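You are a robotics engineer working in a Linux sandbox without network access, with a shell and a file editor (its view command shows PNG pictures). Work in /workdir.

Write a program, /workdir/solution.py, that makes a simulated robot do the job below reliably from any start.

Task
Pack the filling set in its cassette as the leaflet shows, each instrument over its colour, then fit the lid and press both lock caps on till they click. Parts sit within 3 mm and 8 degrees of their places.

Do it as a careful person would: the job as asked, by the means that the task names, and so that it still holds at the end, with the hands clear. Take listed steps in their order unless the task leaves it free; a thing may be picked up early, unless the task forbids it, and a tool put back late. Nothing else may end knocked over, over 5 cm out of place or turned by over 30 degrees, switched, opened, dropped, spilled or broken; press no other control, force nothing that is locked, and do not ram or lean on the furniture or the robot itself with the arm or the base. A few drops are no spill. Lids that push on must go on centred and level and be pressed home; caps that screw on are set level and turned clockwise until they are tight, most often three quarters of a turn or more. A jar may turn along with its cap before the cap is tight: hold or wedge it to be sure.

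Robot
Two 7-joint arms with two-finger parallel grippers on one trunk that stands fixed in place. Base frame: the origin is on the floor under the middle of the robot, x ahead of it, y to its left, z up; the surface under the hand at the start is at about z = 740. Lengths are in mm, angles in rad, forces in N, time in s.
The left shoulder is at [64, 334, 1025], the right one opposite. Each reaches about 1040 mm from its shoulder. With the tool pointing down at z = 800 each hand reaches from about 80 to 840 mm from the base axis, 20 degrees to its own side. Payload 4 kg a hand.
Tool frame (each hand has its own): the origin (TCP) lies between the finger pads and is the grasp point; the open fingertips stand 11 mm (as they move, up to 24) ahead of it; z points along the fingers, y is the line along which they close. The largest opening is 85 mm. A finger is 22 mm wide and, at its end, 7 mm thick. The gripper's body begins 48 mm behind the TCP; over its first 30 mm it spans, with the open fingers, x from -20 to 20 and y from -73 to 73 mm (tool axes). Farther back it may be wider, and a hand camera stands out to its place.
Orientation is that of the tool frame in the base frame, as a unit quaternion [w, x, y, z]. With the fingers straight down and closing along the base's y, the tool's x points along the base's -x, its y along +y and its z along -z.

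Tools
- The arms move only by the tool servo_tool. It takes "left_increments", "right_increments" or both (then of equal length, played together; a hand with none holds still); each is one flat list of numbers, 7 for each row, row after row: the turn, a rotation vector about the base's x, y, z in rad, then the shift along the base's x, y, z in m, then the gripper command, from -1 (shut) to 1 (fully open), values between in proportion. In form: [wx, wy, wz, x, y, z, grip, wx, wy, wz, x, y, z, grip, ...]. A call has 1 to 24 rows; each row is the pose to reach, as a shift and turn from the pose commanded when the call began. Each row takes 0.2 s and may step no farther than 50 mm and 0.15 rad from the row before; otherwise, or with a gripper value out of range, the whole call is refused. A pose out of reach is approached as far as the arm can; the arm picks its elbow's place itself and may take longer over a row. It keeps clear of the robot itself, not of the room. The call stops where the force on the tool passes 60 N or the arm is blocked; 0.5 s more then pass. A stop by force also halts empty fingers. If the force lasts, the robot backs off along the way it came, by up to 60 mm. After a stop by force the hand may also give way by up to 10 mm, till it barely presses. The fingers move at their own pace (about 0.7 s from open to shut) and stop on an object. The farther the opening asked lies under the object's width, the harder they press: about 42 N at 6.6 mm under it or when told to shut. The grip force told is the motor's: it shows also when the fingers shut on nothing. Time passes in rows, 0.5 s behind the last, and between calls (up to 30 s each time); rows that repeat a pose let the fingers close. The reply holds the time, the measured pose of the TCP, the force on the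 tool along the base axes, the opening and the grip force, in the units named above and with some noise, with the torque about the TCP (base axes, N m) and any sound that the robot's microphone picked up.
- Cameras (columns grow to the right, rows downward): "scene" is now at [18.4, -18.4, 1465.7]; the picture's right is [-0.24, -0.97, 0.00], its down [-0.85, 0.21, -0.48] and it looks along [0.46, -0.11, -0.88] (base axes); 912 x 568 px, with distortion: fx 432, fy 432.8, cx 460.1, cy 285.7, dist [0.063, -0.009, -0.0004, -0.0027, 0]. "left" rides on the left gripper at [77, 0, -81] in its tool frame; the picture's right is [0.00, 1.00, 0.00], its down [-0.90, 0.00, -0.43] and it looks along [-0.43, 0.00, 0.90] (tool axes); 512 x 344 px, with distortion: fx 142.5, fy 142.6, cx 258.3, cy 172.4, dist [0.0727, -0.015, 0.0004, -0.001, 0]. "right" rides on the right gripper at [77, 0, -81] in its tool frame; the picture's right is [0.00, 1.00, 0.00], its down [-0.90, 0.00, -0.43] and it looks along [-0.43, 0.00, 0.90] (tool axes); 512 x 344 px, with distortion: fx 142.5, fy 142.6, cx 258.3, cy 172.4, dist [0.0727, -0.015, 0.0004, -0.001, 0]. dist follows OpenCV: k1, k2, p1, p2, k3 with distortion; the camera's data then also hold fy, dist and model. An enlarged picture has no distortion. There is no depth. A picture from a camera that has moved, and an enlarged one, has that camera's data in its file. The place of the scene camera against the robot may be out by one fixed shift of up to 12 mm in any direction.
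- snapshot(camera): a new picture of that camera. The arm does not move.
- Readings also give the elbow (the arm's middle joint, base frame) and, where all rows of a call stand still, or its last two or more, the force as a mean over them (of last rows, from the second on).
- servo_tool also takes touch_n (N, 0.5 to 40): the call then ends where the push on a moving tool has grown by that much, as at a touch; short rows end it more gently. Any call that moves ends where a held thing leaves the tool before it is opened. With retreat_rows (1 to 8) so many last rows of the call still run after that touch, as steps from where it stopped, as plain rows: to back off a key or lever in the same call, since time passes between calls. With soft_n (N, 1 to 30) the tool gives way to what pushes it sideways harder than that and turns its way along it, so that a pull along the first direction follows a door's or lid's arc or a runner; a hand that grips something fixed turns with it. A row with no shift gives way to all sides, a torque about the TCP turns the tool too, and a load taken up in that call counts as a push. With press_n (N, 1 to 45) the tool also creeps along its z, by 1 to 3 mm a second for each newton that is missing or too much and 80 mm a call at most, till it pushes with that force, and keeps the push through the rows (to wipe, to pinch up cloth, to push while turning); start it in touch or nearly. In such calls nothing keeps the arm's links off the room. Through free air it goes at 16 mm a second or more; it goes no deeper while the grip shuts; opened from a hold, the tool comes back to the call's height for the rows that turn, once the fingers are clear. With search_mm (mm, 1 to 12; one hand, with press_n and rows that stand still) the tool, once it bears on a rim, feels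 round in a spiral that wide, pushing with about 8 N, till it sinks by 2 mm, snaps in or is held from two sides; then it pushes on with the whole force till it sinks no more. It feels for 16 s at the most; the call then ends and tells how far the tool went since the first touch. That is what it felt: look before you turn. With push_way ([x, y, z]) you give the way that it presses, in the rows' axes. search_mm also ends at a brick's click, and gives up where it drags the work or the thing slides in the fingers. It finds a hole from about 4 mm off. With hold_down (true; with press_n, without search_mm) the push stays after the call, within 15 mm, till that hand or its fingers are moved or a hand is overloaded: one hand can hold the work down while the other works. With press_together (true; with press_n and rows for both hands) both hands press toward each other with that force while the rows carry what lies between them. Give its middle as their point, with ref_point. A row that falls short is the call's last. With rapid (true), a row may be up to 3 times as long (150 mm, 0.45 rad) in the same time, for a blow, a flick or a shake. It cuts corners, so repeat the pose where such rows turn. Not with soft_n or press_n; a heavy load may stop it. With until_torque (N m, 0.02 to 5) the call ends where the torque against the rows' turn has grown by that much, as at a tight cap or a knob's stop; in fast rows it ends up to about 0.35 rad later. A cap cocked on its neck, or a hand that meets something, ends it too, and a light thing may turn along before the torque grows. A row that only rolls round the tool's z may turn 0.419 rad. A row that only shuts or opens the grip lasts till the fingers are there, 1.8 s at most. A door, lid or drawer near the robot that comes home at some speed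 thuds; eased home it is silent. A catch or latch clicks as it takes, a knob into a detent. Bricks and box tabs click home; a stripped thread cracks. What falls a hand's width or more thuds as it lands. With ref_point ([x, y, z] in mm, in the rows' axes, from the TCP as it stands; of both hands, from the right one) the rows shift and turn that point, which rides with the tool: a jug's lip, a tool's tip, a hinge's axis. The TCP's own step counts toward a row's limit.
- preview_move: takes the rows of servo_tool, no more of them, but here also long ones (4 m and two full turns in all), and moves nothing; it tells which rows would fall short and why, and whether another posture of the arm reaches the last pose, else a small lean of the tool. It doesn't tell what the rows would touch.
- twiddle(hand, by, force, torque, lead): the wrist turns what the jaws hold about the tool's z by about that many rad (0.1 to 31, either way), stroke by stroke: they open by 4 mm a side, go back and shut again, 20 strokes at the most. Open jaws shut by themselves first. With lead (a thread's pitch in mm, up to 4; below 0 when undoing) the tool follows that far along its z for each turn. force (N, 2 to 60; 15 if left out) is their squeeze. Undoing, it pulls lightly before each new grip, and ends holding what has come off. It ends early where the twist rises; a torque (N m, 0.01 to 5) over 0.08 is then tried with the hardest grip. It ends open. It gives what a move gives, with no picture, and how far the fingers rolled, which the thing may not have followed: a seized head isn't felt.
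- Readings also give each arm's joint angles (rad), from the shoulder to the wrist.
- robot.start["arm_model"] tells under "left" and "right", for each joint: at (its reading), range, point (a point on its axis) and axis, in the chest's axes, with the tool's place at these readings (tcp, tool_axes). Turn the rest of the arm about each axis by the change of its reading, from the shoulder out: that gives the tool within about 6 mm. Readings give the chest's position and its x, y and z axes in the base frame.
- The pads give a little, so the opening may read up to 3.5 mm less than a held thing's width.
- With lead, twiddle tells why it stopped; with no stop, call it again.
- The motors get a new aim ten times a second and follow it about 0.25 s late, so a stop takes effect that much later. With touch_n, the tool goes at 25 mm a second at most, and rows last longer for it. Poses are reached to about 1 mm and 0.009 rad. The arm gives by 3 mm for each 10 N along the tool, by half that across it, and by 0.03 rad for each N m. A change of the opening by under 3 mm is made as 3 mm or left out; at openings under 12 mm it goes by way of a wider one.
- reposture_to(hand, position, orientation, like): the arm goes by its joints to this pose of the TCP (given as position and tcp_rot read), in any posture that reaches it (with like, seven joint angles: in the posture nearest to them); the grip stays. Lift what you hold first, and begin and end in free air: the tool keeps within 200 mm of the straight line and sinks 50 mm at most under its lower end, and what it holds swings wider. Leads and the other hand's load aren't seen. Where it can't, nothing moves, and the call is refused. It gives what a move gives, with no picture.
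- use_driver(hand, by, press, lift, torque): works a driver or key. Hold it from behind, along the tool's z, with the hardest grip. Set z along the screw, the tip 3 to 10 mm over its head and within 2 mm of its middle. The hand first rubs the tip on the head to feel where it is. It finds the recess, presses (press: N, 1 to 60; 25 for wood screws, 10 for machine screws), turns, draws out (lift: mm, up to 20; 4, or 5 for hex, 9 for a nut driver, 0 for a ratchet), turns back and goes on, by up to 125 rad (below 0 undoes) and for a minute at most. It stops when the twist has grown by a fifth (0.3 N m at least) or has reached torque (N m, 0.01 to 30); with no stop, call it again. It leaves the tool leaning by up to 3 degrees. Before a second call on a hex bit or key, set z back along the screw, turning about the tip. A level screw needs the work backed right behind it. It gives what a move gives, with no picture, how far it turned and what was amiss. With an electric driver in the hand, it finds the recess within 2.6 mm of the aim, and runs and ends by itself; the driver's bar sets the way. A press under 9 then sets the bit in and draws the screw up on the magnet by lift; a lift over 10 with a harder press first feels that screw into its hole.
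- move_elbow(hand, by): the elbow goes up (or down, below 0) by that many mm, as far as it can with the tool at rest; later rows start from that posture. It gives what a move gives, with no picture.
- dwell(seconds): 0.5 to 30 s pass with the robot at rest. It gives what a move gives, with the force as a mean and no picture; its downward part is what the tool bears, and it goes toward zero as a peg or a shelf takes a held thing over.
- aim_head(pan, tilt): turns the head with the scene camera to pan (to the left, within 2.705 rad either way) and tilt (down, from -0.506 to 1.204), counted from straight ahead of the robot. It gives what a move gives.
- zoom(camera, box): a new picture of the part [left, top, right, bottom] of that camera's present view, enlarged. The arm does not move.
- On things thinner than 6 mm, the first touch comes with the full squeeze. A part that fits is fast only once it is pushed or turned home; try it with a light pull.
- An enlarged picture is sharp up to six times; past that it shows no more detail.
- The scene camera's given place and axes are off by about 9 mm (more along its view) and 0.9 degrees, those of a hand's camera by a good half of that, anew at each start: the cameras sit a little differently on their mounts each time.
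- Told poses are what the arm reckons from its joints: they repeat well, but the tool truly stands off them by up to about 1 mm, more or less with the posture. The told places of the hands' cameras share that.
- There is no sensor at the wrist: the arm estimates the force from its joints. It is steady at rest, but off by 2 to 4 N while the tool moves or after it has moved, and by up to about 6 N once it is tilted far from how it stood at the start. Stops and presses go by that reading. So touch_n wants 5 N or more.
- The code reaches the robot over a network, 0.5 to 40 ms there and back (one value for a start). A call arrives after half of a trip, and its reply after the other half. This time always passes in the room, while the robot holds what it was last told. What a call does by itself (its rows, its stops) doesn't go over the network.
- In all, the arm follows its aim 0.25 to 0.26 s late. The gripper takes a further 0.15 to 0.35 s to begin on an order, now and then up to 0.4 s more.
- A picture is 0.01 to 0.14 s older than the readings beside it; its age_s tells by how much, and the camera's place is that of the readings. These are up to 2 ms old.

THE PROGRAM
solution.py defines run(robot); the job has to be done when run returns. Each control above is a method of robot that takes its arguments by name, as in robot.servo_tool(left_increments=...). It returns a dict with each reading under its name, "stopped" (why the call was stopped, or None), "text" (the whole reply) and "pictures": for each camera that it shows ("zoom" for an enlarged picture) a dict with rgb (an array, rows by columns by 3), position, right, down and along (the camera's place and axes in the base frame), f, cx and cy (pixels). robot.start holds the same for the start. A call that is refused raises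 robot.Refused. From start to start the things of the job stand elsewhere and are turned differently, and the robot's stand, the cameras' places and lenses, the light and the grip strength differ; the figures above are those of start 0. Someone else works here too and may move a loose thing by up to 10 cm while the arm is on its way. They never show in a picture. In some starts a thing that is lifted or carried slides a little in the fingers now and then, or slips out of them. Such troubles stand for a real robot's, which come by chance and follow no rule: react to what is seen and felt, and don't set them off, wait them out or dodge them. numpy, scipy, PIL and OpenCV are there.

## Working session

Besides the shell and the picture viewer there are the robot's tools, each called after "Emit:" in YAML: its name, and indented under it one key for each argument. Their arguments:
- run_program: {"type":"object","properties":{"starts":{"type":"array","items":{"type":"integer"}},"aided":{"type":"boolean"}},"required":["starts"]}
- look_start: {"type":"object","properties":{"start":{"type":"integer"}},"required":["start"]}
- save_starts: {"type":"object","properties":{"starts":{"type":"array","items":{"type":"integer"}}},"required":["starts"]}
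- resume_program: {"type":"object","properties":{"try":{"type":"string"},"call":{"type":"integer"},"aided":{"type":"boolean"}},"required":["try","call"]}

Start 0 reads:
clock: 0.0
left_position: [375.8, 6.1, 1018.0]
left_tcp_rot: [0.001, 0.001, 1.0, 0.0]
left_wrist_force: [0.0, 0.0, 0.0]
left_moment: [0.0, 0.0, 0.0]
left_width: 85.2
left_grip_force: 0.0
left_joint angles: [0.744, 0.37, -0.075, 1.492, 0.03, 1.279, 2.321]
left_elbow: [175.0, 230.9, 1417.0]
right_position: [510.9, -363.8, 1021.3]
right_tcp_rot: [0.001, -0.001, 1.0, 0.0]
right_wrist_force: [0.0, 0.0, 0.0]
right_moment: [0.0, 0.0, 0.0]
right_width: 85.2
right_grip_force: 0.2
right_joint angles: [0.532, 0.464, 0.942, 1.511, -0.379, 1.358, -2.702]
right_elbow: [230.1, -239.0, 1398.9]
chest position: [0.0, -0.2, 1024.7]
chest axes: [[1.0, 0.0, 0.0], [0.0, 1.0, 0.0], [0.0, 0.0, 1.0]]
head pan, tilt: [-0.243, 1.075]
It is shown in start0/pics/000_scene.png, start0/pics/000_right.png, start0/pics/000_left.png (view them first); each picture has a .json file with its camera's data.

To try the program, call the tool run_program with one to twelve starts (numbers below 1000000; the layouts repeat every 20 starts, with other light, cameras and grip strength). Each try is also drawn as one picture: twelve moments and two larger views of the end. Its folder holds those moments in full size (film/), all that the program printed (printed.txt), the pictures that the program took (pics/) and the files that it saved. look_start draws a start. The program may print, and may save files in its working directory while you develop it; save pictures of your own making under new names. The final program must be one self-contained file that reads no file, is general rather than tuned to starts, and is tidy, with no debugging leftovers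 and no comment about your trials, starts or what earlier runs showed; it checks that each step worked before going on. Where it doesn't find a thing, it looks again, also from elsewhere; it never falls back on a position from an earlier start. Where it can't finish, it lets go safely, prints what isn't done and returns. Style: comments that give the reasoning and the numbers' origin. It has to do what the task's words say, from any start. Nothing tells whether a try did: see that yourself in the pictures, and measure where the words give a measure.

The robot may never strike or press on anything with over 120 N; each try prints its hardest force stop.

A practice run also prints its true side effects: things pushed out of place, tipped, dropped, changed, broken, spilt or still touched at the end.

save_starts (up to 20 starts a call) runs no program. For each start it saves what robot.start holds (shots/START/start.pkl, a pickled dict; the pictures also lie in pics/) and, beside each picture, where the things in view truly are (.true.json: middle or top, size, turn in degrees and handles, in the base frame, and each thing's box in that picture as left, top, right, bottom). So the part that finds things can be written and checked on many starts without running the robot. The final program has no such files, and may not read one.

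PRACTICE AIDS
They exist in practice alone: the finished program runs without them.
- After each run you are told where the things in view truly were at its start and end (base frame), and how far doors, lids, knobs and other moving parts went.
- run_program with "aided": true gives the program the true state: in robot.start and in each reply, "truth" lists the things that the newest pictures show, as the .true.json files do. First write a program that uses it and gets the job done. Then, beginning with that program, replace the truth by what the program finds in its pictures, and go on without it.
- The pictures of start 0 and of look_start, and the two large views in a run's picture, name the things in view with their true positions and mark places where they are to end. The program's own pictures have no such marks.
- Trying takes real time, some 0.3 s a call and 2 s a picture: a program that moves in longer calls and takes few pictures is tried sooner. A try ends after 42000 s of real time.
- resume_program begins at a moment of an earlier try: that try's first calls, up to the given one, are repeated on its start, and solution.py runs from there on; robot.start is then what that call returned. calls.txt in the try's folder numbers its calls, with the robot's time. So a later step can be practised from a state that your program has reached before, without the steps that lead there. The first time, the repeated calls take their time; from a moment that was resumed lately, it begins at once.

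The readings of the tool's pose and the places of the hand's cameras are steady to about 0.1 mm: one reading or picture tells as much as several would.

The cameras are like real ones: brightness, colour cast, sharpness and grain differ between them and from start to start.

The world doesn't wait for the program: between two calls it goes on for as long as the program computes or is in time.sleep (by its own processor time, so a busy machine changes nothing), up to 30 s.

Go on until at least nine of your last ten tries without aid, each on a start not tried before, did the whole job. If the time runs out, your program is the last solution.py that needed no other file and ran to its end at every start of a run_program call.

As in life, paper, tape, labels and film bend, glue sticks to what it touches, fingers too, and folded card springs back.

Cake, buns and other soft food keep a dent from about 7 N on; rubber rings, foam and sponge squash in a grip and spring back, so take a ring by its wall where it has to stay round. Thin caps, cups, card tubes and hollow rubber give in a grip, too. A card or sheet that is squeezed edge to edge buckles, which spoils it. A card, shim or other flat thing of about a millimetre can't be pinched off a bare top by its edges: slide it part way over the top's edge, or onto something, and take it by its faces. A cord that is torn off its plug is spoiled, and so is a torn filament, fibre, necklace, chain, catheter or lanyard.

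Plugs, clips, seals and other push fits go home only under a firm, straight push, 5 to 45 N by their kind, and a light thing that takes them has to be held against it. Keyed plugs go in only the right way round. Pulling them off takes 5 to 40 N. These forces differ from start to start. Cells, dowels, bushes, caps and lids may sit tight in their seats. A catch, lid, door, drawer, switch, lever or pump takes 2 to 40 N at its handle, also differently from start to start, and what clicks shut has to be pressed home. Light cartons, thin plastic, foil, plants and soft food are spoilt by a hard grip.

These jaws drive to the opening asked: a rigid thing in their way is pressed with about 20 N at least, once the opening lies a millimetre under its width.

```bash
cd /workdir; ls -laR . | head -50; cat start0/pics/*.json; nproc; free -g
```

```text
.:
total 16
drwxr-xr-x  4 agent agent 4096 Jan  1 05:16 .
drwxr-xr-x 22 root  root  4096 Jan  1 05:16 ..
drwxr-xr-x  2 agent agent 4096 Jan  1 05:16 pics
drwxr-xr-x  3 agent agent 4096 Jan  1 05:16 start0

./pics:
total 8
drwxr-xr-x 2 agent agent 4096 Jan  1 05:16 .
drwxr-xr-x 4 agent agent 4096 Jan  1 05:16 ..

./start0:
total 12
drwxr-xr-x 3 agent agent 4096 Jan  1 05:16 .
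drwxr-xr-x 4 agent agent 4096 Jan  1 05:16 ..
drwxr-xr-x 2 agent agent 4096 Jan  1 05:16 pics

./start0/pics:
total 1260
drwxr-xr-x 2 agent agent   4096 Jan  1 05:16 .
drwxr-xr-x 3 agent agent   4096 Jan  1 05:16 ..
-rw-r--r-- 1 agent agent    269 Jan  1  1970 000_left.json
-rw-r--r-- 1 agent agent 245053 Jan  1  1970 000_left.png
-rw-r--r-- 1 agent agent    273 Jan  1  1970 000_right.json
-rw-r--r-- 1 agent agent 296072 Jan  1  1970 000_right.png
-rw-r--r-- 1 agent agent    274 Jan  1  1970 000_scene.json
-rw-r--r-- 1 agent agent 722048 Jan  1  1970 000_scene.png
{"position": [298.6, 6.7, 1099.3], "right": [0.0015, 1.0, -0.001], "down": [0.9016, -0.0009, 0.4325], "along": [0.4325, -0.0015, -0.9016], "f": 142.5, "cx": 258.3, "cy": 172.4, "fy": 142.6, "dist": [0.0727, -0.015, 0.0004, -0.001, 0], "model": "radial", "age_s": 0.043}{"position": [433.8, -362.9, 1103.1], "right": [-0.0009, 1.0, -0.0007], "down": [0.9017, 0.0011, 0.4321], "along": [0.4321, -0.0002, -0.9017], "f": 142.5, "cx": 258.3, "cy": 172.4, "fy": 142.6, "dist": [0.0727, -0.015, 0.0004, -0.001, 0], "model": "radial", "age_s": 0.041}{"position": [18.4, -18.4, 1465.7], "right": [-0.2401, -0.9707, 0.0], "down": [-0.8537, 0.2111, -0.4761], "along": [0.4621, -0.1143, -0.8794], "f": 432.0, "cx": 460.1, "cy": 285.7, "fy": 432.8, "dist": [0.063, -0.009, -0.0004, -0.0027, 0], "model": "radial", "age_s": 0.043}2
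               total        used        free      shared  buff/cache   available
Mem:               3           0           3           0           0           3
Swap:              0           0           0
```

View /workdir/start0/pics/000_scene.png

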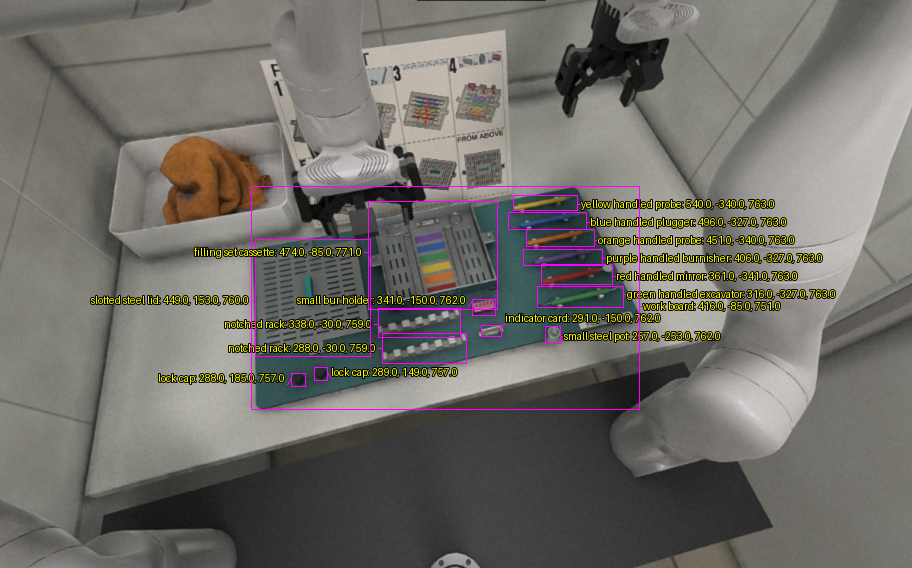

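View /workdir/start0/pics/000_right.png

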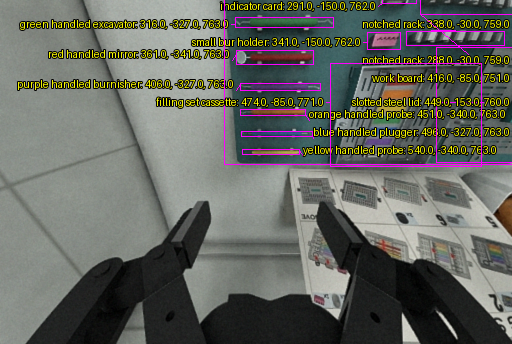

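View /workdir/start0/pics/000_left.png

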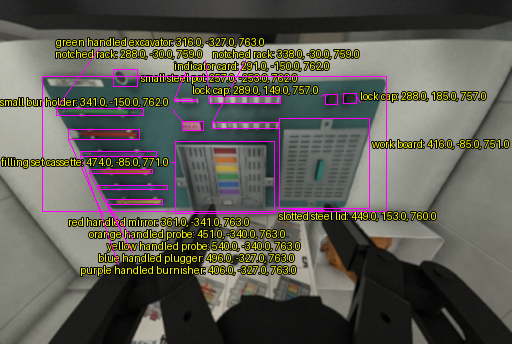

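Emit:
save_starts:
  starts: [0,1,2,3,4,5,6,7,8,9,10,11,12,13,14,15,16,17,18,19]

```text
shots/0: start.pkl, pics/000_scene.true.json, pics/000_right.true.json, pics/000_left.true.json
shots/1: start.pkl, pics/000_scene.true.json, pics/000_right.true.json, pics/000_left.true.json
shots/2: start.pkl, pics/000_scene.true.json, pics/000_right.true.json, pics/000_left.true.json
shots/3: start.pkl, pics/000_scene.true.json, pics/000_right.true.json, pics/000_left.true.json
shots/4: start.pkl, pics/000_scene.true.json, pics/000_right.true.json, pics/000_left.true.json
shots/5: start.pkl, pics/000_scene.true.json, pics/000_right.true.json, pics/000_left.true.json
shots/6: start.pkl, pics/000_scene.true.json, pics/000_right.true.json, pics/000_left.true.json
shots/7: start.pkl, pics/000_scene.true.json, pics/000_right.true.json, pics/000_left.true.json
shots/8: start.pkl, pics/000_scene.true.json, pics/000_right.true.json, pics/000_left.true.json
shots/9: start.pkl, pics/000_scene.true.json, pics/000_right.true.json, pics/000_left.true.json
shots/10: start.pkl, pics/000_scene.true.json, pics/000_right.true.json, pics/000_left.true.json
shots/11: start.pkl, pics/000_scene.true.json, pics/000_right.true.json, pics/000_left.true.json
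shots/12: start.pkl, pics/000_scene.true.json, pics/000_right.true.json, pics/000_left.true.json
shots/13: start.pkl, pics/000_scene.true.json, pics/000_right.true.json, pics/000_left.true.json
shots/14: start.pkl, pics/000_scene.true.json, pics/000_right.true.json, pics/000_left.true.json
shots/15: start.pkl, pics/000_scene.true.json, pics/000_right.true.json, pics/000_left.true.json
shots/16: start.pkl, pics/000_scene.true.json, pics/000_right.true.json, pics/000_left.true.json
shots/17: start.pkl, pics/000_scene.true.json, pics/000_right.true.json, pics/000_left.true.json
shots/18: start.pkl, pics/000_scene.true.json, pics/000_right.true.json, pics/000_left.true.json
shots/19: start.pkl, pics/000_scene.true.json, pics/000_right.true.json, pics/000_left.true.json
```

```bash
cd /workdir; ls -R shots | head -40; cat shots/0/pics/*scene.true.json; python3 -c "
import pickle
d=pickle.load(open('shots/0/start.pkl','rb'))
for k,v in d.items():
    if k!='pictures': print(k, v)
for k,v in d['pictures'].items(): print(k, {a:(b if a!='rgb' else b.shape) for a,b in v.items()})
"; python3 -c "import cv2,scipy,numpy,sys;print(cv2.__version__,scipy.__version__,numpy.__version__,sys.version)"; pip list 2>/dev/null
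```

```text
shots:
0
1
10
11
12
13
14
15
16
17
18
19
2
3
4
5
6
7
8
9

shots/0:
pics
start.pkl

shots/0/pics:
000_left.json
000_left.png
000_left.true.json
000_right.json
000_right.png
000_right.true.json
000_scene.json
000_scene.png
000_scene.true.json

shots/1:
pics
start.pkl
{"time_s": 0.0, "things": [{"name": "small bur holder", "centre": [341.0, -150.0, 762.0], "size": [40.0, 18.0, 25.0], "yaw": -90.0, "tilt": 0, "foot_top_z": [750.0, 775.0], "box": [472, 299, 495, 315]}, {"name": "small steel pot", "centre": [257.0, -253.0, 762.0], "size": [22.0, 22.0, 24.0], "yaw": -164.0, "tilt": 0, "foot_top_z": [750.0, 774.0], "box": [545, 326, 560, 343]}, {"name": "indicator card", "centre": [291.0, -150.0, 762.0], "size": [36.0, 2.0, 24.0], "yaw": -90.0, "tilt": 0, "foot_top_z": [750.0, 774.0], "box": [481, 325, 501, 336]}, {"name": "notched rack", "centre": [338.0, -30.0, 759.0], "size": [12.0, 146.0, 19.0], "yaw": 0.0, "tilt": 0, "foot_top_z": [750.0, 769.0], "box": [378, 308, 460, 337]}, {"name": "notched rack", "centre": [288.0, -30.0, 759.0], "size": [12.0, 146.0, 19.0], "yaw": 0.0, "tilt": 0, "foot_top_z": [750.0, 769.0], "box": [382, 333, 466, 363]}, {"name": "red handled mirror", "centre": [361.0, -341.0, 763.0], "size": [138.0, 19.0, 9.0], "yaw": -90.0, "tilt": 0, "foot_top_z": [758.0, 767.0], "box": [541, 264, 612, 284]}, {"name": "orange handled probe", "centre": [451.0, -340.0, 763.0], "size": [137.0, 9.0, 9.0], "yaw": -90.0, "tilt": 0, "foot_top_z": [758.0, 767.0], "box": [526, 229, 594, 246]}, {"name": "yellow handled probe", "centre": [540.0, -340.0, 763.0], "size": [135.0, 12.0, 9.0], "yaw": -90.0, "tilt": 0, "foot_top_z": [758.0, 767.0], "box": [513, 195, 577, 210]}, {"name": "green handled excavator", "centre": [316.0, -327.0, 763.0], "size": [162.0, 9.0, 9.0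], "yaw": -90.0, "tilt": 0, "foot_top_z": [758.0, 767.0], "box": [537, 286, 623, 307]}, {"name": "blue handled plugger", "centre": [496.0, -327.0, 763.0], "size": [160.0, 9.0, 9.0], "yaw": -90.0, "tilt": 0, "foot_top_z": [758.0, 767.0], "box": [508, 212, 586, 229]}, {"name": "purple handled burnisher", "centre": [406.0, -327.0, 763.0], "size": [157.0, 9.0, 9.0], "yaw": -90.0, "tilt": 0, "foot_top_z": [758.0, 767.0], "box": [523, 249, 602, 265]}, {"name": "slotted steel lid", "centre": [449.0, 153.0, 760.0], "size": [244.0, 190.0, 21.0], "yaw": 0.0, "tilt": 0, "foot_top_z": [750.0, 771.0], "box": [255, 239, 370, 356]}, {"name": "lock cap", "centre": [288.0, 185.0, 757.0], "size": [18.0, 18.0, 15.0], "yaw": -90.0, "tilt": 0, "foot_top_z": [750.0, 765.0], "box": [291, 373, 305, 386]}, {"name": "lock cap", "centre": [289.0, 149.0, 757.0], "size": [18.0, 18.0, 15.0], "yaw": 113.0, "tilt": 0, "foot_top_z": [750.0, 765.0], "box": [314, 367, 327, 380]}, {"name": "work board", "centre": [416.0, -85.0, 751.0], "size": [680.0, 320.0, 22.0], "yaw": -90.0, "tilt": 0, "foot_top_z": [740.0, 762.0], "box": [251, 186, 639, 409]}, {"name": "filling set cassette", "centre": [474.0, -85.0, 771.0], "size": [244.0, 190.0, 42.0], "yaw": -90.0, "tilt": 0, "foot_top_z": [750.0, 792.0], "box": [368, 201, 497, 309]}]}stopped None
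text clock: 0.0
left_position: [375.8, 6.1, 1018.0]
left_tcp_rot: [0.001, 0.001, 1.0, 0.0]
left_wrist_force: [0.0, 0.0, 0.0]
left_moment: [0.0, 0.0, 0.0]
left_width: 85.2
left_grip_force: 0.0
left_joint angles: [0.744, 0.37, -0.075, 1.492, 0.03, 1.279, 2.321]
left_elbow: [175.0, 230.9, 1417.0]
right_position: [510.9, -363.8, 1021.3]
right_tcp_rot: [0.001, -0.001, 1.0, 0.0]
right_wrist_force: [0.0, 0.0, 0.0]
right_moment: [0.0, 0.0, 0.0]
right_width: 85.2
right_grip_force: 0.2
right_joint angles: [0.532, 0.464, 0.942, 1.511, -0.379, 1.358, -2.702]
right_elbow: [230.1, -239.0, 1398.9]
chest position: [0.0, -0.2, 1024.7]
chest axes: [[1.0, 0.0, 0.0], [0.0, 1.0, 0.0], [0.0, 0.0, 1.0]]
head pan, tilt: [-0.243, 1.075]
clock 0.0
left_position [375.8, 6.1, 1018.0]
left_tcp_rot [0.001, 0.001, 1.0, 0.0]
left_wrist_force [0.0, 0.0, 0.0]
left_moment [0.0, 0.0, 0.0]
left_width 85.2
left_grip_force 0.0
left_joint angles [0.744, 0.37, -0.075, 1.492, 0.03, 1.279, 2.321]
left_elbow [175.0, 230.9, 1417.0]
right_position [510.9, -363.8, 1021.3]
right_tcp_rot [0.001, -0.001, 1.0, 0.0]
right_wrist_force [0.0, 0.0, 0.0]
right_moment [0.0, 0.0, 0.0]
right_width 85.2
right_grip_force 0.2
right_joint angles [0.532, 0.464, 0.942, 1.511, -0.379, 1.358, -2.702]
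right_elbow [230.1, -239.0, 1398.9]
chest position [0.0, -0.2, 1024.7]
chest axes [[1.0, 0.0, 0.0], [0.0, 1.0, 0.0], [0.0, 0.0, 1.0]]
head pan, tilt [-0.243, 1.075]
arm_model {'left': {'at': [0.74264, 0.36966, -0.07575, 1.49261, 0.02915, 1.27898, 2.32146], 'range': [[-3.05433, 3.05433], [-2.19911, 2.19911], [-3.05433, 3.05433], [0.03491, 2.53073], [-3.05433, 3.05433], [-2.04204, 2.04204], [-3.05433, 3.05433]], 'point': [[60.0, 330.0, -128.4], [63.6, 334.0, 0.0], [124.0, 287.2, 196.2], [175.3, 231.5, 392.5], [306.7, 80.9, 333.0], [375.7, 6.4, 302.7], [375.8, 6.2, 135.2]], 'axis': [[0.0, 0.0, -1.0], [0.6763, 0.7367, 0.0], [0.2662, -0.2444, 0.9324], [0.7263, 0.6868, -0.0274], [0.6526, -0.7015, -0.2864], [0.7323, 0.681, 0.0006], [0.0013, -0.0006, -1.0]], 'slides': [False, False, False, False, False, False, False], 'tcp': [376.0, 6.1, -6.8], 'tool_axes': [[-1.0, 0.0015, -0.0013], [0.0015, 1.0, -0.0006], [0.0013, -0.0006, -1.0]]}, 'right': {'at': [0.5332, 0.46356, 0.94265, 1.51146, -0.37891, 1.35856, -2.70177], 'range': [[-3.05433, 3.05433], [-2.19911, 2.19911], [-3.05433, 3.05433], [0.03491, 2.53073], [-3.05433, 3.05433], [-2.04204, 2.04204], [-3.05433, 3.05433]], 'point': [[60.0, -330.0, -128.4], [62.7, -334.6, 0.0], [147.0, -292.3, 188.2], [230.1, -238.9, 374.0], [416.6, -319.9, 328.1], [510.5, -363.8, 306.0], [510.8, -363.7, 138.5]], 'axis': [[0.0, 0.0, 1.0], [-0.5083, 0.8612, 0.0], [-0.3851, -0.2273, -0.8945], [0.3246, 0.8739, -0.3618], [-0.8852, 0.4154, 0.2093], [0.4248, 0.9053, 0.0], [-0.0013, 0.0006, 1.0]], 'slides': [False, False, False, False, False, False, False], 'tcp': [511.0, -363.8, -3.5], 'tool_axes': [[-1.0, -0.001, -0.0013], [-0.001, 1.0, -0.0006], [0.0013, -0.0006, -1.0]]}}
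scene {'position': array([  18.4,  -18.4, 1465.7]), 'right': array([-0.2401, -0.9707,  0.    ]), 'down': array([-0.8537,  0.2111, -0.4761]), 'along': array([ 0.4621, -0.1143, -0.8794]), 'f': 432.0, 'cx': 460.1, 'cy': 285.7, 'fy': 432.8, 'dist': array([ 0.063 , -0.009 , -0.0004, -0.0027,  0.    ]), 'model': 'radial', 'age_s': 0.043, 'rgb': (568, 912, 3)}
right {'position': array([ 433.8, -362.9, 1103.1]), 'right': array([-9.e-04,  1.e+00, -7.e-04]), 'down': array([0.9017, 0.0011, 0.4321]), 'along': array([ 4.321e-01, -2.000e-04, -9.017e-01]), 'f': 142.5, 'cx': 258.3, 'cy': 172.4, 'fy': 142.6, 'dist': array([ 0.0727, -0.015 ,  0.0004, -0.001 ,  0.    ]), 'model': 'radial', 'age_s': 0.041, 'rgb': (344, 512, 3)}
left {'position': array([ 298.6,    6.7, 1099.3]), 'right': array([ 0.0015,  1.    , -0.001 ]), 'down': array([ 9.016e-01, -9.000e-04,  4.325e-01]), 'along': array([ 0.4325, -0.0015, -0.9016]), 'f': 142.5, 'cx': 258.3, 'cy': 172.4, 'fy': 142.6, 'dist': array([ 0.0727, -0.015 ,  0.0004, -0.001 ,  0.    ]), 'model': 'radial', 'age_s': 0.043, 'rgb': (344, 512, 3)}
4.12.0 1.16.1 2.3.5 3.13.15 (main, Aug  5 2026, 12:25:43) [GCC 15.3.0]
```

```bash
cd /workdir; cat > t_true.py <<'E'
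import json,pickle
for s in range(20):
    th={}
    L=[]
    seen=set()
    for c in ['scene','left','right']:
        for t in json.load(open(f'shots/{s}/pics/000_{c}.true.json'))['things']:
            k=(t['name'],tuple(t['centre']))
            if k in seen: continue
            seen.add(k); L.append(t)
    d=pickle.load(open(f'shots/{s}/start.pkl','rb'))
    print('---',s,d['left_position'],d['right_position'],d['head pan, tilt'],d['chest position'])
    for t in sorted(L,key=lambda t:t['name']):
        print('  ',t['name'],t['centre'],t['size'],t['yaw'])
E
python3 t_true.py | head -150
python3 -c "
from PIL import Image
ims=[Image.open(f'shots/{s}/pics/000_scene.png') for s in range(20)]
for k in range(2):
    W=Image.new('RGB',(608*3,379*4))
    for i in range(10):
        W.paste(ims[k*10+i].resize((608,379)),((i%3)*608,(i//3)*379))
    W.save(f'pics/all{k}.png')
"
```

```text
--- 0 [375.8, 6.1, 1018.0] [510.9, -363.8, 1021.3] [-0.243, 1.075] [0.0, -0.2, 1024.7]
   blue handled plugger [496.0, -327.0, 763.0] [160.0, 9.0, 9.0] -90.0
   filling set cassette [474.0, -85.0, 771.0] [244.0, 190.0, 42.0] -90.0
   green handled excavator [316.0, -327.0, 763.0] [162.0, 9.0, 9.0] -90.0
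   indicator card [291.0, -150.0, 762.0] [36.0, 2.0, 24.0] -90.0
   lock cap [288.0, 185.0, 757.0] [18.0, 18.0, 15.0] -90.0
   lock cap [289.0, 149.0, 757.0] [18.0, 18.0, 15.0] 113.0
   notched rack [338.0, -30.0, 759.0] [12.0, 146.0, 19.0] 0.0
   notched rack [288.0, -30.0, 759.0] [12.0, 146.0, 19.0] 0.0
   orange handled probe [451.0, -340.0, 763.0] [137.0, 9.0, 9.0] -90.0
   purple handled burnisher [406.0, -327.0, 763.0] [157.0, 9.0, 9.0] -90.0
   red handled mirror [361.0, -341.0, 763.0] [138.0, 19.0, 9.0] -90.0
   slotted steel lid [449.0, 153.0, 760.0] [244.0, 190.0, 21.0] 0.0
   small bur holder [341.0, -150.0, 762.0] [40.0, 18.0, 25.0] -90.0
   small steel pot [257.0, -253.0, 762.0] [22.0, 22.0, 24.0] -164.0
   work board [416.0, -85.0, 751.0] [680.0, 320.0, 22.0] -90.0
   yellow handled probe [540.0, -340.0, 763.0] [135.0, 12.0, 9.0] -90.0
--- 1 [524.4, 141.1, 1018.3] [476.1, -262.9, 1041.9] [0.105, 1.075] [-0.0, 0.2, 1024.6]
   blue handled plugger [496.0, -277.0, 763.0] [160.0, 9.0, 9.0] -90.0
   filling set cassette [474.0, -35.0, 771.0] [244.0, 190.0, 42.0] -90.0
   green handled excavator [316.0, -277.0, 763.0] [162.0, 9.0, 9.0] -90.0
   indicator card [291.0, -100.0, 762.0] [36.0, 2.0, 24.0] -90.0
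   leaflet [702.0, -39.0, 873.0] [420.0, 193.0, 265.0] -91.0
   lock cap [287.0, 264.0, 757.0] [18.0, 18.0, 15.0] -105.0
   lock cap [281.0, 174.0, 757.0] [18.0, 18.0, 15.0] 37.0
   notched rack [338.0, 20.0, 759.0] [12.0, 146.0, 19.0] 0.0
   notched rack [288.0, 20.0, 759.0] [12.0, 146.0, 19.0] 0.0
   orange handled probe [451.0, -290.0, 763.0] [137.0, 9.0, 9.0] -90.0
   purple handled burnisher [406.0, -277.0, 763.0] [157.0, 9.0, 9.0] -90.0
   red handled mirror [361.0, -291.0, 763.0] [138.0, 19.0, 9.0] -90.0
   slotted steel lid [470.0, 264.0, 760.0] [244.0, 190.0, 21.0] -92.0
   small bur holder [320.0, 125.0, 762.0] [40.0, 18.0, 25.0] 171.0
   small steel pot [243.0, 4.0, 756.0] [22.0, 22.0, 24.0] 150.0
   yellow handled probe [540.0, -289.0, 763.0] [135.0, 12.0, 9.0] -90.0
--- 2 [518.7, 163.4, 1007.6] [421.7, -184.0, 1081.8] [-0.257, 1.115] [0.0, 0.1, 1024.8]
   blue handled plugger [496.0, -227.0, 763.0] [160.0, 9.0, 9.0] -90.0
   filling set cassette [474.0, 15.0, 771.0] [244.0, 190.0, 42.0] -90.0
   green handled excavator [316.0, -227.0, 763.0] [162.0, 9.0, 9.0] -90.0
   indicator card [291.0, -50.0, 762.0] [36.0, 2.0, 24.0] -90.0
   leaflet [695.0, -9.0, 873.0] [420.0, 193.0, 265.0] -90.0
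   lock cap [288.0, 285.0, 757.0] [18.0, 18.0, 15.0] -90.0
   lock cap [288.0, 215.0, 757.0] [18.0, 18.0, 15.0] -90.0
   notched rack [338.0, 70.0, 759.0] [12.0, 146.0, 19.0] 0.0
   notched rack [288.0, 70.0, 759.0] [12.0, 146.0, 19.0] 0.0
   orange handled probe [451.0, -240.0, 763.0] [137.0, 9.0, 9.0] -90.0
   purple handled burnisher [406.0, -227.0, 763.0] [157.0, 9.0, 9.0] -90.0
   red handled mirror [361.0, -241.0, 763.0] [138.0, 19.0, 9.0] -90.0
   slotted steel lid [449.0, 253.0, 760.0] [244.0, 190.0, 21.0] 0.0
   small bur holder [341.0, -50.0, 762.0] [40.0, 18.0, 25.0] -90.0
   small steel pot [277.0, -137.0, 762.0] [22.0, 22.0, 24.0] -27.0
   yellow handled probe [540.0, -240.0, 763.0] [135.0, 12.0, 9.0] -90.0
--- 3 [538.7, 71.3, 1096.6] [482.8, -317.8, 1035.2] [-0.094, 1.026] [0.1, -0.3, 1024.8]
   blue handled plugger [546.0, -327.0, 763.0] [160.0, 9.0, 9.0] -90.0
   filling set cassette [524.0, -85.0, 771.0] [244.0, 190.0, 42.0] -90.0
   green handled excavator [366.0, -327.0, 763.0] [162.0, 9.0, 9.0] -90.0
   indicator card [341.0, -150.0, 762.0] [36.0, 2.0, 24.0] -90.0
   lock cap [338.0, 185.0, 757.0] [18.0, 18.0, 15.0] -90.0
   lock cap [340.0, 144.0, 757.0] [18.0, 18.0, 15.0] 26.0
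   notched rack [388.0, -30.0, 759.0] [12.0, 146.0, 19.0] 0.0
   notched rack [348.0, 11.0, 759.0] [12.0, 146.0, 19.0] -8.0
   orange handled probe [501.0, -340.0, 763.0] [137.0, 9.0, 9.0] -90.0
   purple handled burnisher [456.0, -327.0, 763.0] [157.0, 9.0, 9.0] -90.0
   red handled mirror [411.0, -341.0, 763.0] [138.0, 19.0, 9.0] -90.0
   slotted steel lid [499.0, 153.0, 760.0] [244.0, 190.0, 21.0] 0.0
   small bur holder [402.0, -169.0, 762.0] [40.0, 18.0, 25.0] 95.0
   small steel pot [308.0, -272.0, 762.0] [22.0, 22.0, 24.0] 30.0
   work board [466.0, -85.0, 751.0] [680.0, 320.0, 22.0] -90.0
   yellow handled probe [590.0, -340.0, 763.0] [135.0, 12.0, 9.0] -90.0
--- 4 [459.3, 23.3, 989.3] [517.0, -454.1, 1036.4] [-0.216, 0.997] [-0.2, -0.0, 1024.7]
   blue handled plugger [596.0, -327.0, 763.0] [160.0, 9.0, 9.0] -90.0
   filling set cassette [574.0, -85.0, 771.0] [244.0, 190.0, 42.0] -90.0
   green handled excavator [416.0, -327.0, 763.0] [162.0, 9.0, 9.0] -90.0
   indicator card [391.0, -150.0, 762.0] [36.0, 2.0, 24.0] -90.0
   lock cap [390.0, 150.0, 757.0] [18.0, 18.0, 15.0] -42.0
   lock cap [385.0, 75.0, 757.0] [18.0, 18.0, 15.0] -170.0
   notched rack [438.0, -30.0, 759.0] [12.0, 146.0, 19.0] 0.0
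   notched rack [388.0, -30.0, 759.0] [12.0, 146.0, 19.0] 0.0
   orange handled probe [551.0, -340.0, 763.0] [137.0, 9.0, 9.0] -90.0
   purple handled burnisher [506.0, -327.0, 763.0] [157.0, 9.0, 9.0] -90.0
   red handled mirror [461.0, -341.0, 763.0] [138.0, 19.0, 9.0] -90.0
   slotted steel lid [549.0, 153.0, 760.0] [244.0, 190.0, 21.0] 0.0
   small bur holder [441.0, -150.0, 762.0] [40.0, 18.0, 25.0] -90.0
   small steel pot [371.0, -273.0, 762.0] [22.0, 22.0, 24.0] 43.0
   work board [516.0, -85.0, 751.0] [680.0, 320.0, 22.0] -90.0
   yellow handled probe [640.0, -339.0, 763.0] [135.0, 12.0, 9.0] -90.0
--- 5 [442.7, 124.9, 1063.3] [421.1, -185.6, 1083.9] [-0.077, 1.028] [0.0, 0.0, 1024.9]
   blue handled plugger [546.0, -227.0, 763.0] [160.0, 9.0, 9.0] -90.0
   filling set cassette [524.0, 15.0, 771.0] [244.0, 190.0, 42.0] -90.0
   green handled excavator [366.0, -227.0, 763.0] [162.0, 9.0, 9.0] -90.0
   indicator card [341.0, -50.0, 762.0] [36.0, 2.0, 24.0] -90.0
   lock cap [327.0, 255.0, 757.0] [18.0, 18.0, 15.0] -105.0
   lock cap [338.0, 215.0, 757.0] [18.0, 18.0, 15.0] -90.0
   notched rack [388.0, 70.0, 759.0] [12.0, 146.0, 19.0] 0.0
   notched rack [329.0, 59.0, 759.0] [12.0, 146.0, 19.0] 10.0
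   orange handled probe [501.0, -240.0, 763.0] [137.0, 9.0, 9.0] -90.0
   purple handled burnisher [456.0, -227.0, 763.0] [157.0, 9.0, 9.0] -90.0
   red handled mirror [411.0, -241.0, 763.0] [138.0, 19.0, 9.0] -90.0
   slotted steel lid [499.0, 253.0, 760.0] [244.0, 190.0, 21.0] 0.0
   small bur holder [391.0, -50.0, 762.0] [40.0, 18.0, 25.0] -90.0
   small steel pot [510.0, -137.0, 762.0] [22.0, 22.0, 24.0] -27.0
   work board [466.0, 15.0, 751.0] [680.0, 320.0, 22.0] -90.0
   yellow handled probe [590.0, -240.0, 763.0] [135.0, 12.0, 9.0] -90.0
--- 6 [438.4, 138.6, 1076.1] [467.7, -278.0, 1048.5] [0.127, 1.021] [0.0, -0.0, 1024.9]
   blue handled plugger [546.0, -227.0, 763.0] [160.0, 9.0, 9.0] -90.0
   filling set cassette [524.0, 15.0, 771.0] [244.0, 190.0, 42.0] -90.0
   green handled excavator [366.0, -227.0, 763.0] [162.0, 9.0, 9.0] -90.0
   indicator card [341.0, -50.0, 762.0] [36.0, 2.0, 24.0] -90.0
   lock cap [353.0, 223.0, 757.0] [18.0, 18.0, 15.0] 4.0
   lock cap [340.0, 172.0, 757.0] [18.0, 18.0, 15.0] -148.0
   notched rack [388.0, 70.0, 759.0] [12.0, 146.0, 19.0] 0.0
   notched rack [338.0, 70.0, 759.0] [12.0, 146.0, 19.0] 0.0
   orange handled probe [501.0, -240.0, 763.0] [137.0, 9.0, 9.0] -90.0
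   purple handled burnisher [456.0, -227.0, 763.0] [157.0, 9.0, 9.0] -90.0
   red handled mirror [411.0, -241.0, 763.0] [138.0, 19.0, 9.0] -90.0
   slotted steel lid [499.0, 253.0, 760.0] [244.0, 190.0, 21.0] 0.0
   small bur holder [391.0, -50.0, 762.0] [40.0, 18.0, 25.0] -90.0
   small steel pot [318.0, -170.0, 762.0] [22.0, 22.0, 24.0] 2.0
   work board [466.0, 15.0, 751.0] [680.0, 320.0, 22.0] -90.0
   yellow handled probe [590.0, -239.0, 763.0] [135.0, 12.0, 9.0] -90.0
--- 7 [454.3, 71.4, 1055.8] [447.6, -308.2, 1090.2] [-0.173, 1.117] [0.0, 0.0, 1024.8]
   blue handled plugger [546.0, -327.0, 763.0] [160.0, 9.0, 9.0] -90.0
   filling set cassette [524.0, -85.0, 771.0] [244.0, 190.0, 42.0] -90.0
   green handled excavator [366.0, -327.0, 763.0] [162.0, 9.0, 9.0] -90.0
   indicator card [341.0, -150.0, 762.0] [36.0, 2.0, 24.0] -90.0
   lock cap [338.0, 185.0, 757.0] [18.0, 18.0, 15.0] -90.0
   lock cap [331.0, 143.0, 757.0] [18.0, 18.0, 15.0] 14.0
   notched rack [388.0, -30.0, 759.0] [12.0, 146.0, 19.0] 0.0
   notched rack [338.0, -30.0, 759.0] [12.0, 146.0, 19.0] 0.0
   orange handled probe [501.0, -340.0, 763.0] [137.0, 9.0, 9.0] -90.0
   purple handled burnisher [456.0, -327.0, 763.0] [157.0, 9.0, 9.0] -90.0
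   red handled mirror [411.0, -341.0, 763.0] [138.0, 19.0, 9.0] -90.0
   slotted steel lid [499.0, 153.0, 760.0] [244.0, 190.0, 21.0] 0.0
   small bur holder [391.0, -150.0, 762.0] [40.0, 18.0, 25.0] -90.0
   small steel pot [320.0, -203.0, 762.0] [22.0, 22.0, 24.0] -23.0
   work board [466.0, -85.0, 751.0] [680.0, 320.0, 22.0] -90.0
   yellow handled probe [590.0, -339.0, 763.0] [135.0, 12.0, 9.0] -90.0
--- 8 [375.7, 11.1, 1018.5] [428.0, -335.5, 1058.3] [-0.127, 1.037] [-0.1, -0.1, 1024.7]
   blue handled plugger [546.0, -327.0, 763.0] [160.0, 9.0, 9.0] -90.0
   filling set cassette [524.0, -85.0, 771.0] [244.0, 190.0, 42.0] -90.0
   green handled excavator [366.0, -327.0, 763.0] [162.0, 9.0, 9.0] -90.0
   indicator card [341.0, -150.0, 762.0] [36.0, 2.0, 24.0] -90.0
   lock cap [341.0, 171.0, 757.0] [18.0, 18.0, 15.0] 101.0
   lock cap [351.0, 122.0, 757.0] [18.0, 18.0, 15.0] -63.0
   notched rack [388.0, -30.0, 759.0] [12.0, 146.0, 19.0] 0.0
   notched rack [338.0, -30.0, 759.0] [12.0, 146.0, 19.0] 0.0
   orange handled probe [501.0, -340.0, 763.0] [137.0, 9.0, 9.0] -90.0
   purple handled burnisher [456.0, -327.0, 763.0] [157.0, 9.0, 9.0] -90.0
   red handled mirror [411.0, -341.0, 763.0] [138.0, 19.0, 9.0] -90.0
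   slotted steel lid [499.0, 153.0, 760.0] [244.0, 190.0, 21.0] 0.0
   small bur holder [375.0, -157.0, 762.0] [40.0, 18.0, 25.0] -135.0Traceback (most recent call last):
  File "/workdir/t_true.py", line 12, in <module>
    print('---',s,d['left_position'],d['right_position'],d['head pan, tilt'],d['chest position'])
                                                         ~^^^^^^^^^^^^^^^^^^
KeyError: 'head pan, tilt'
```

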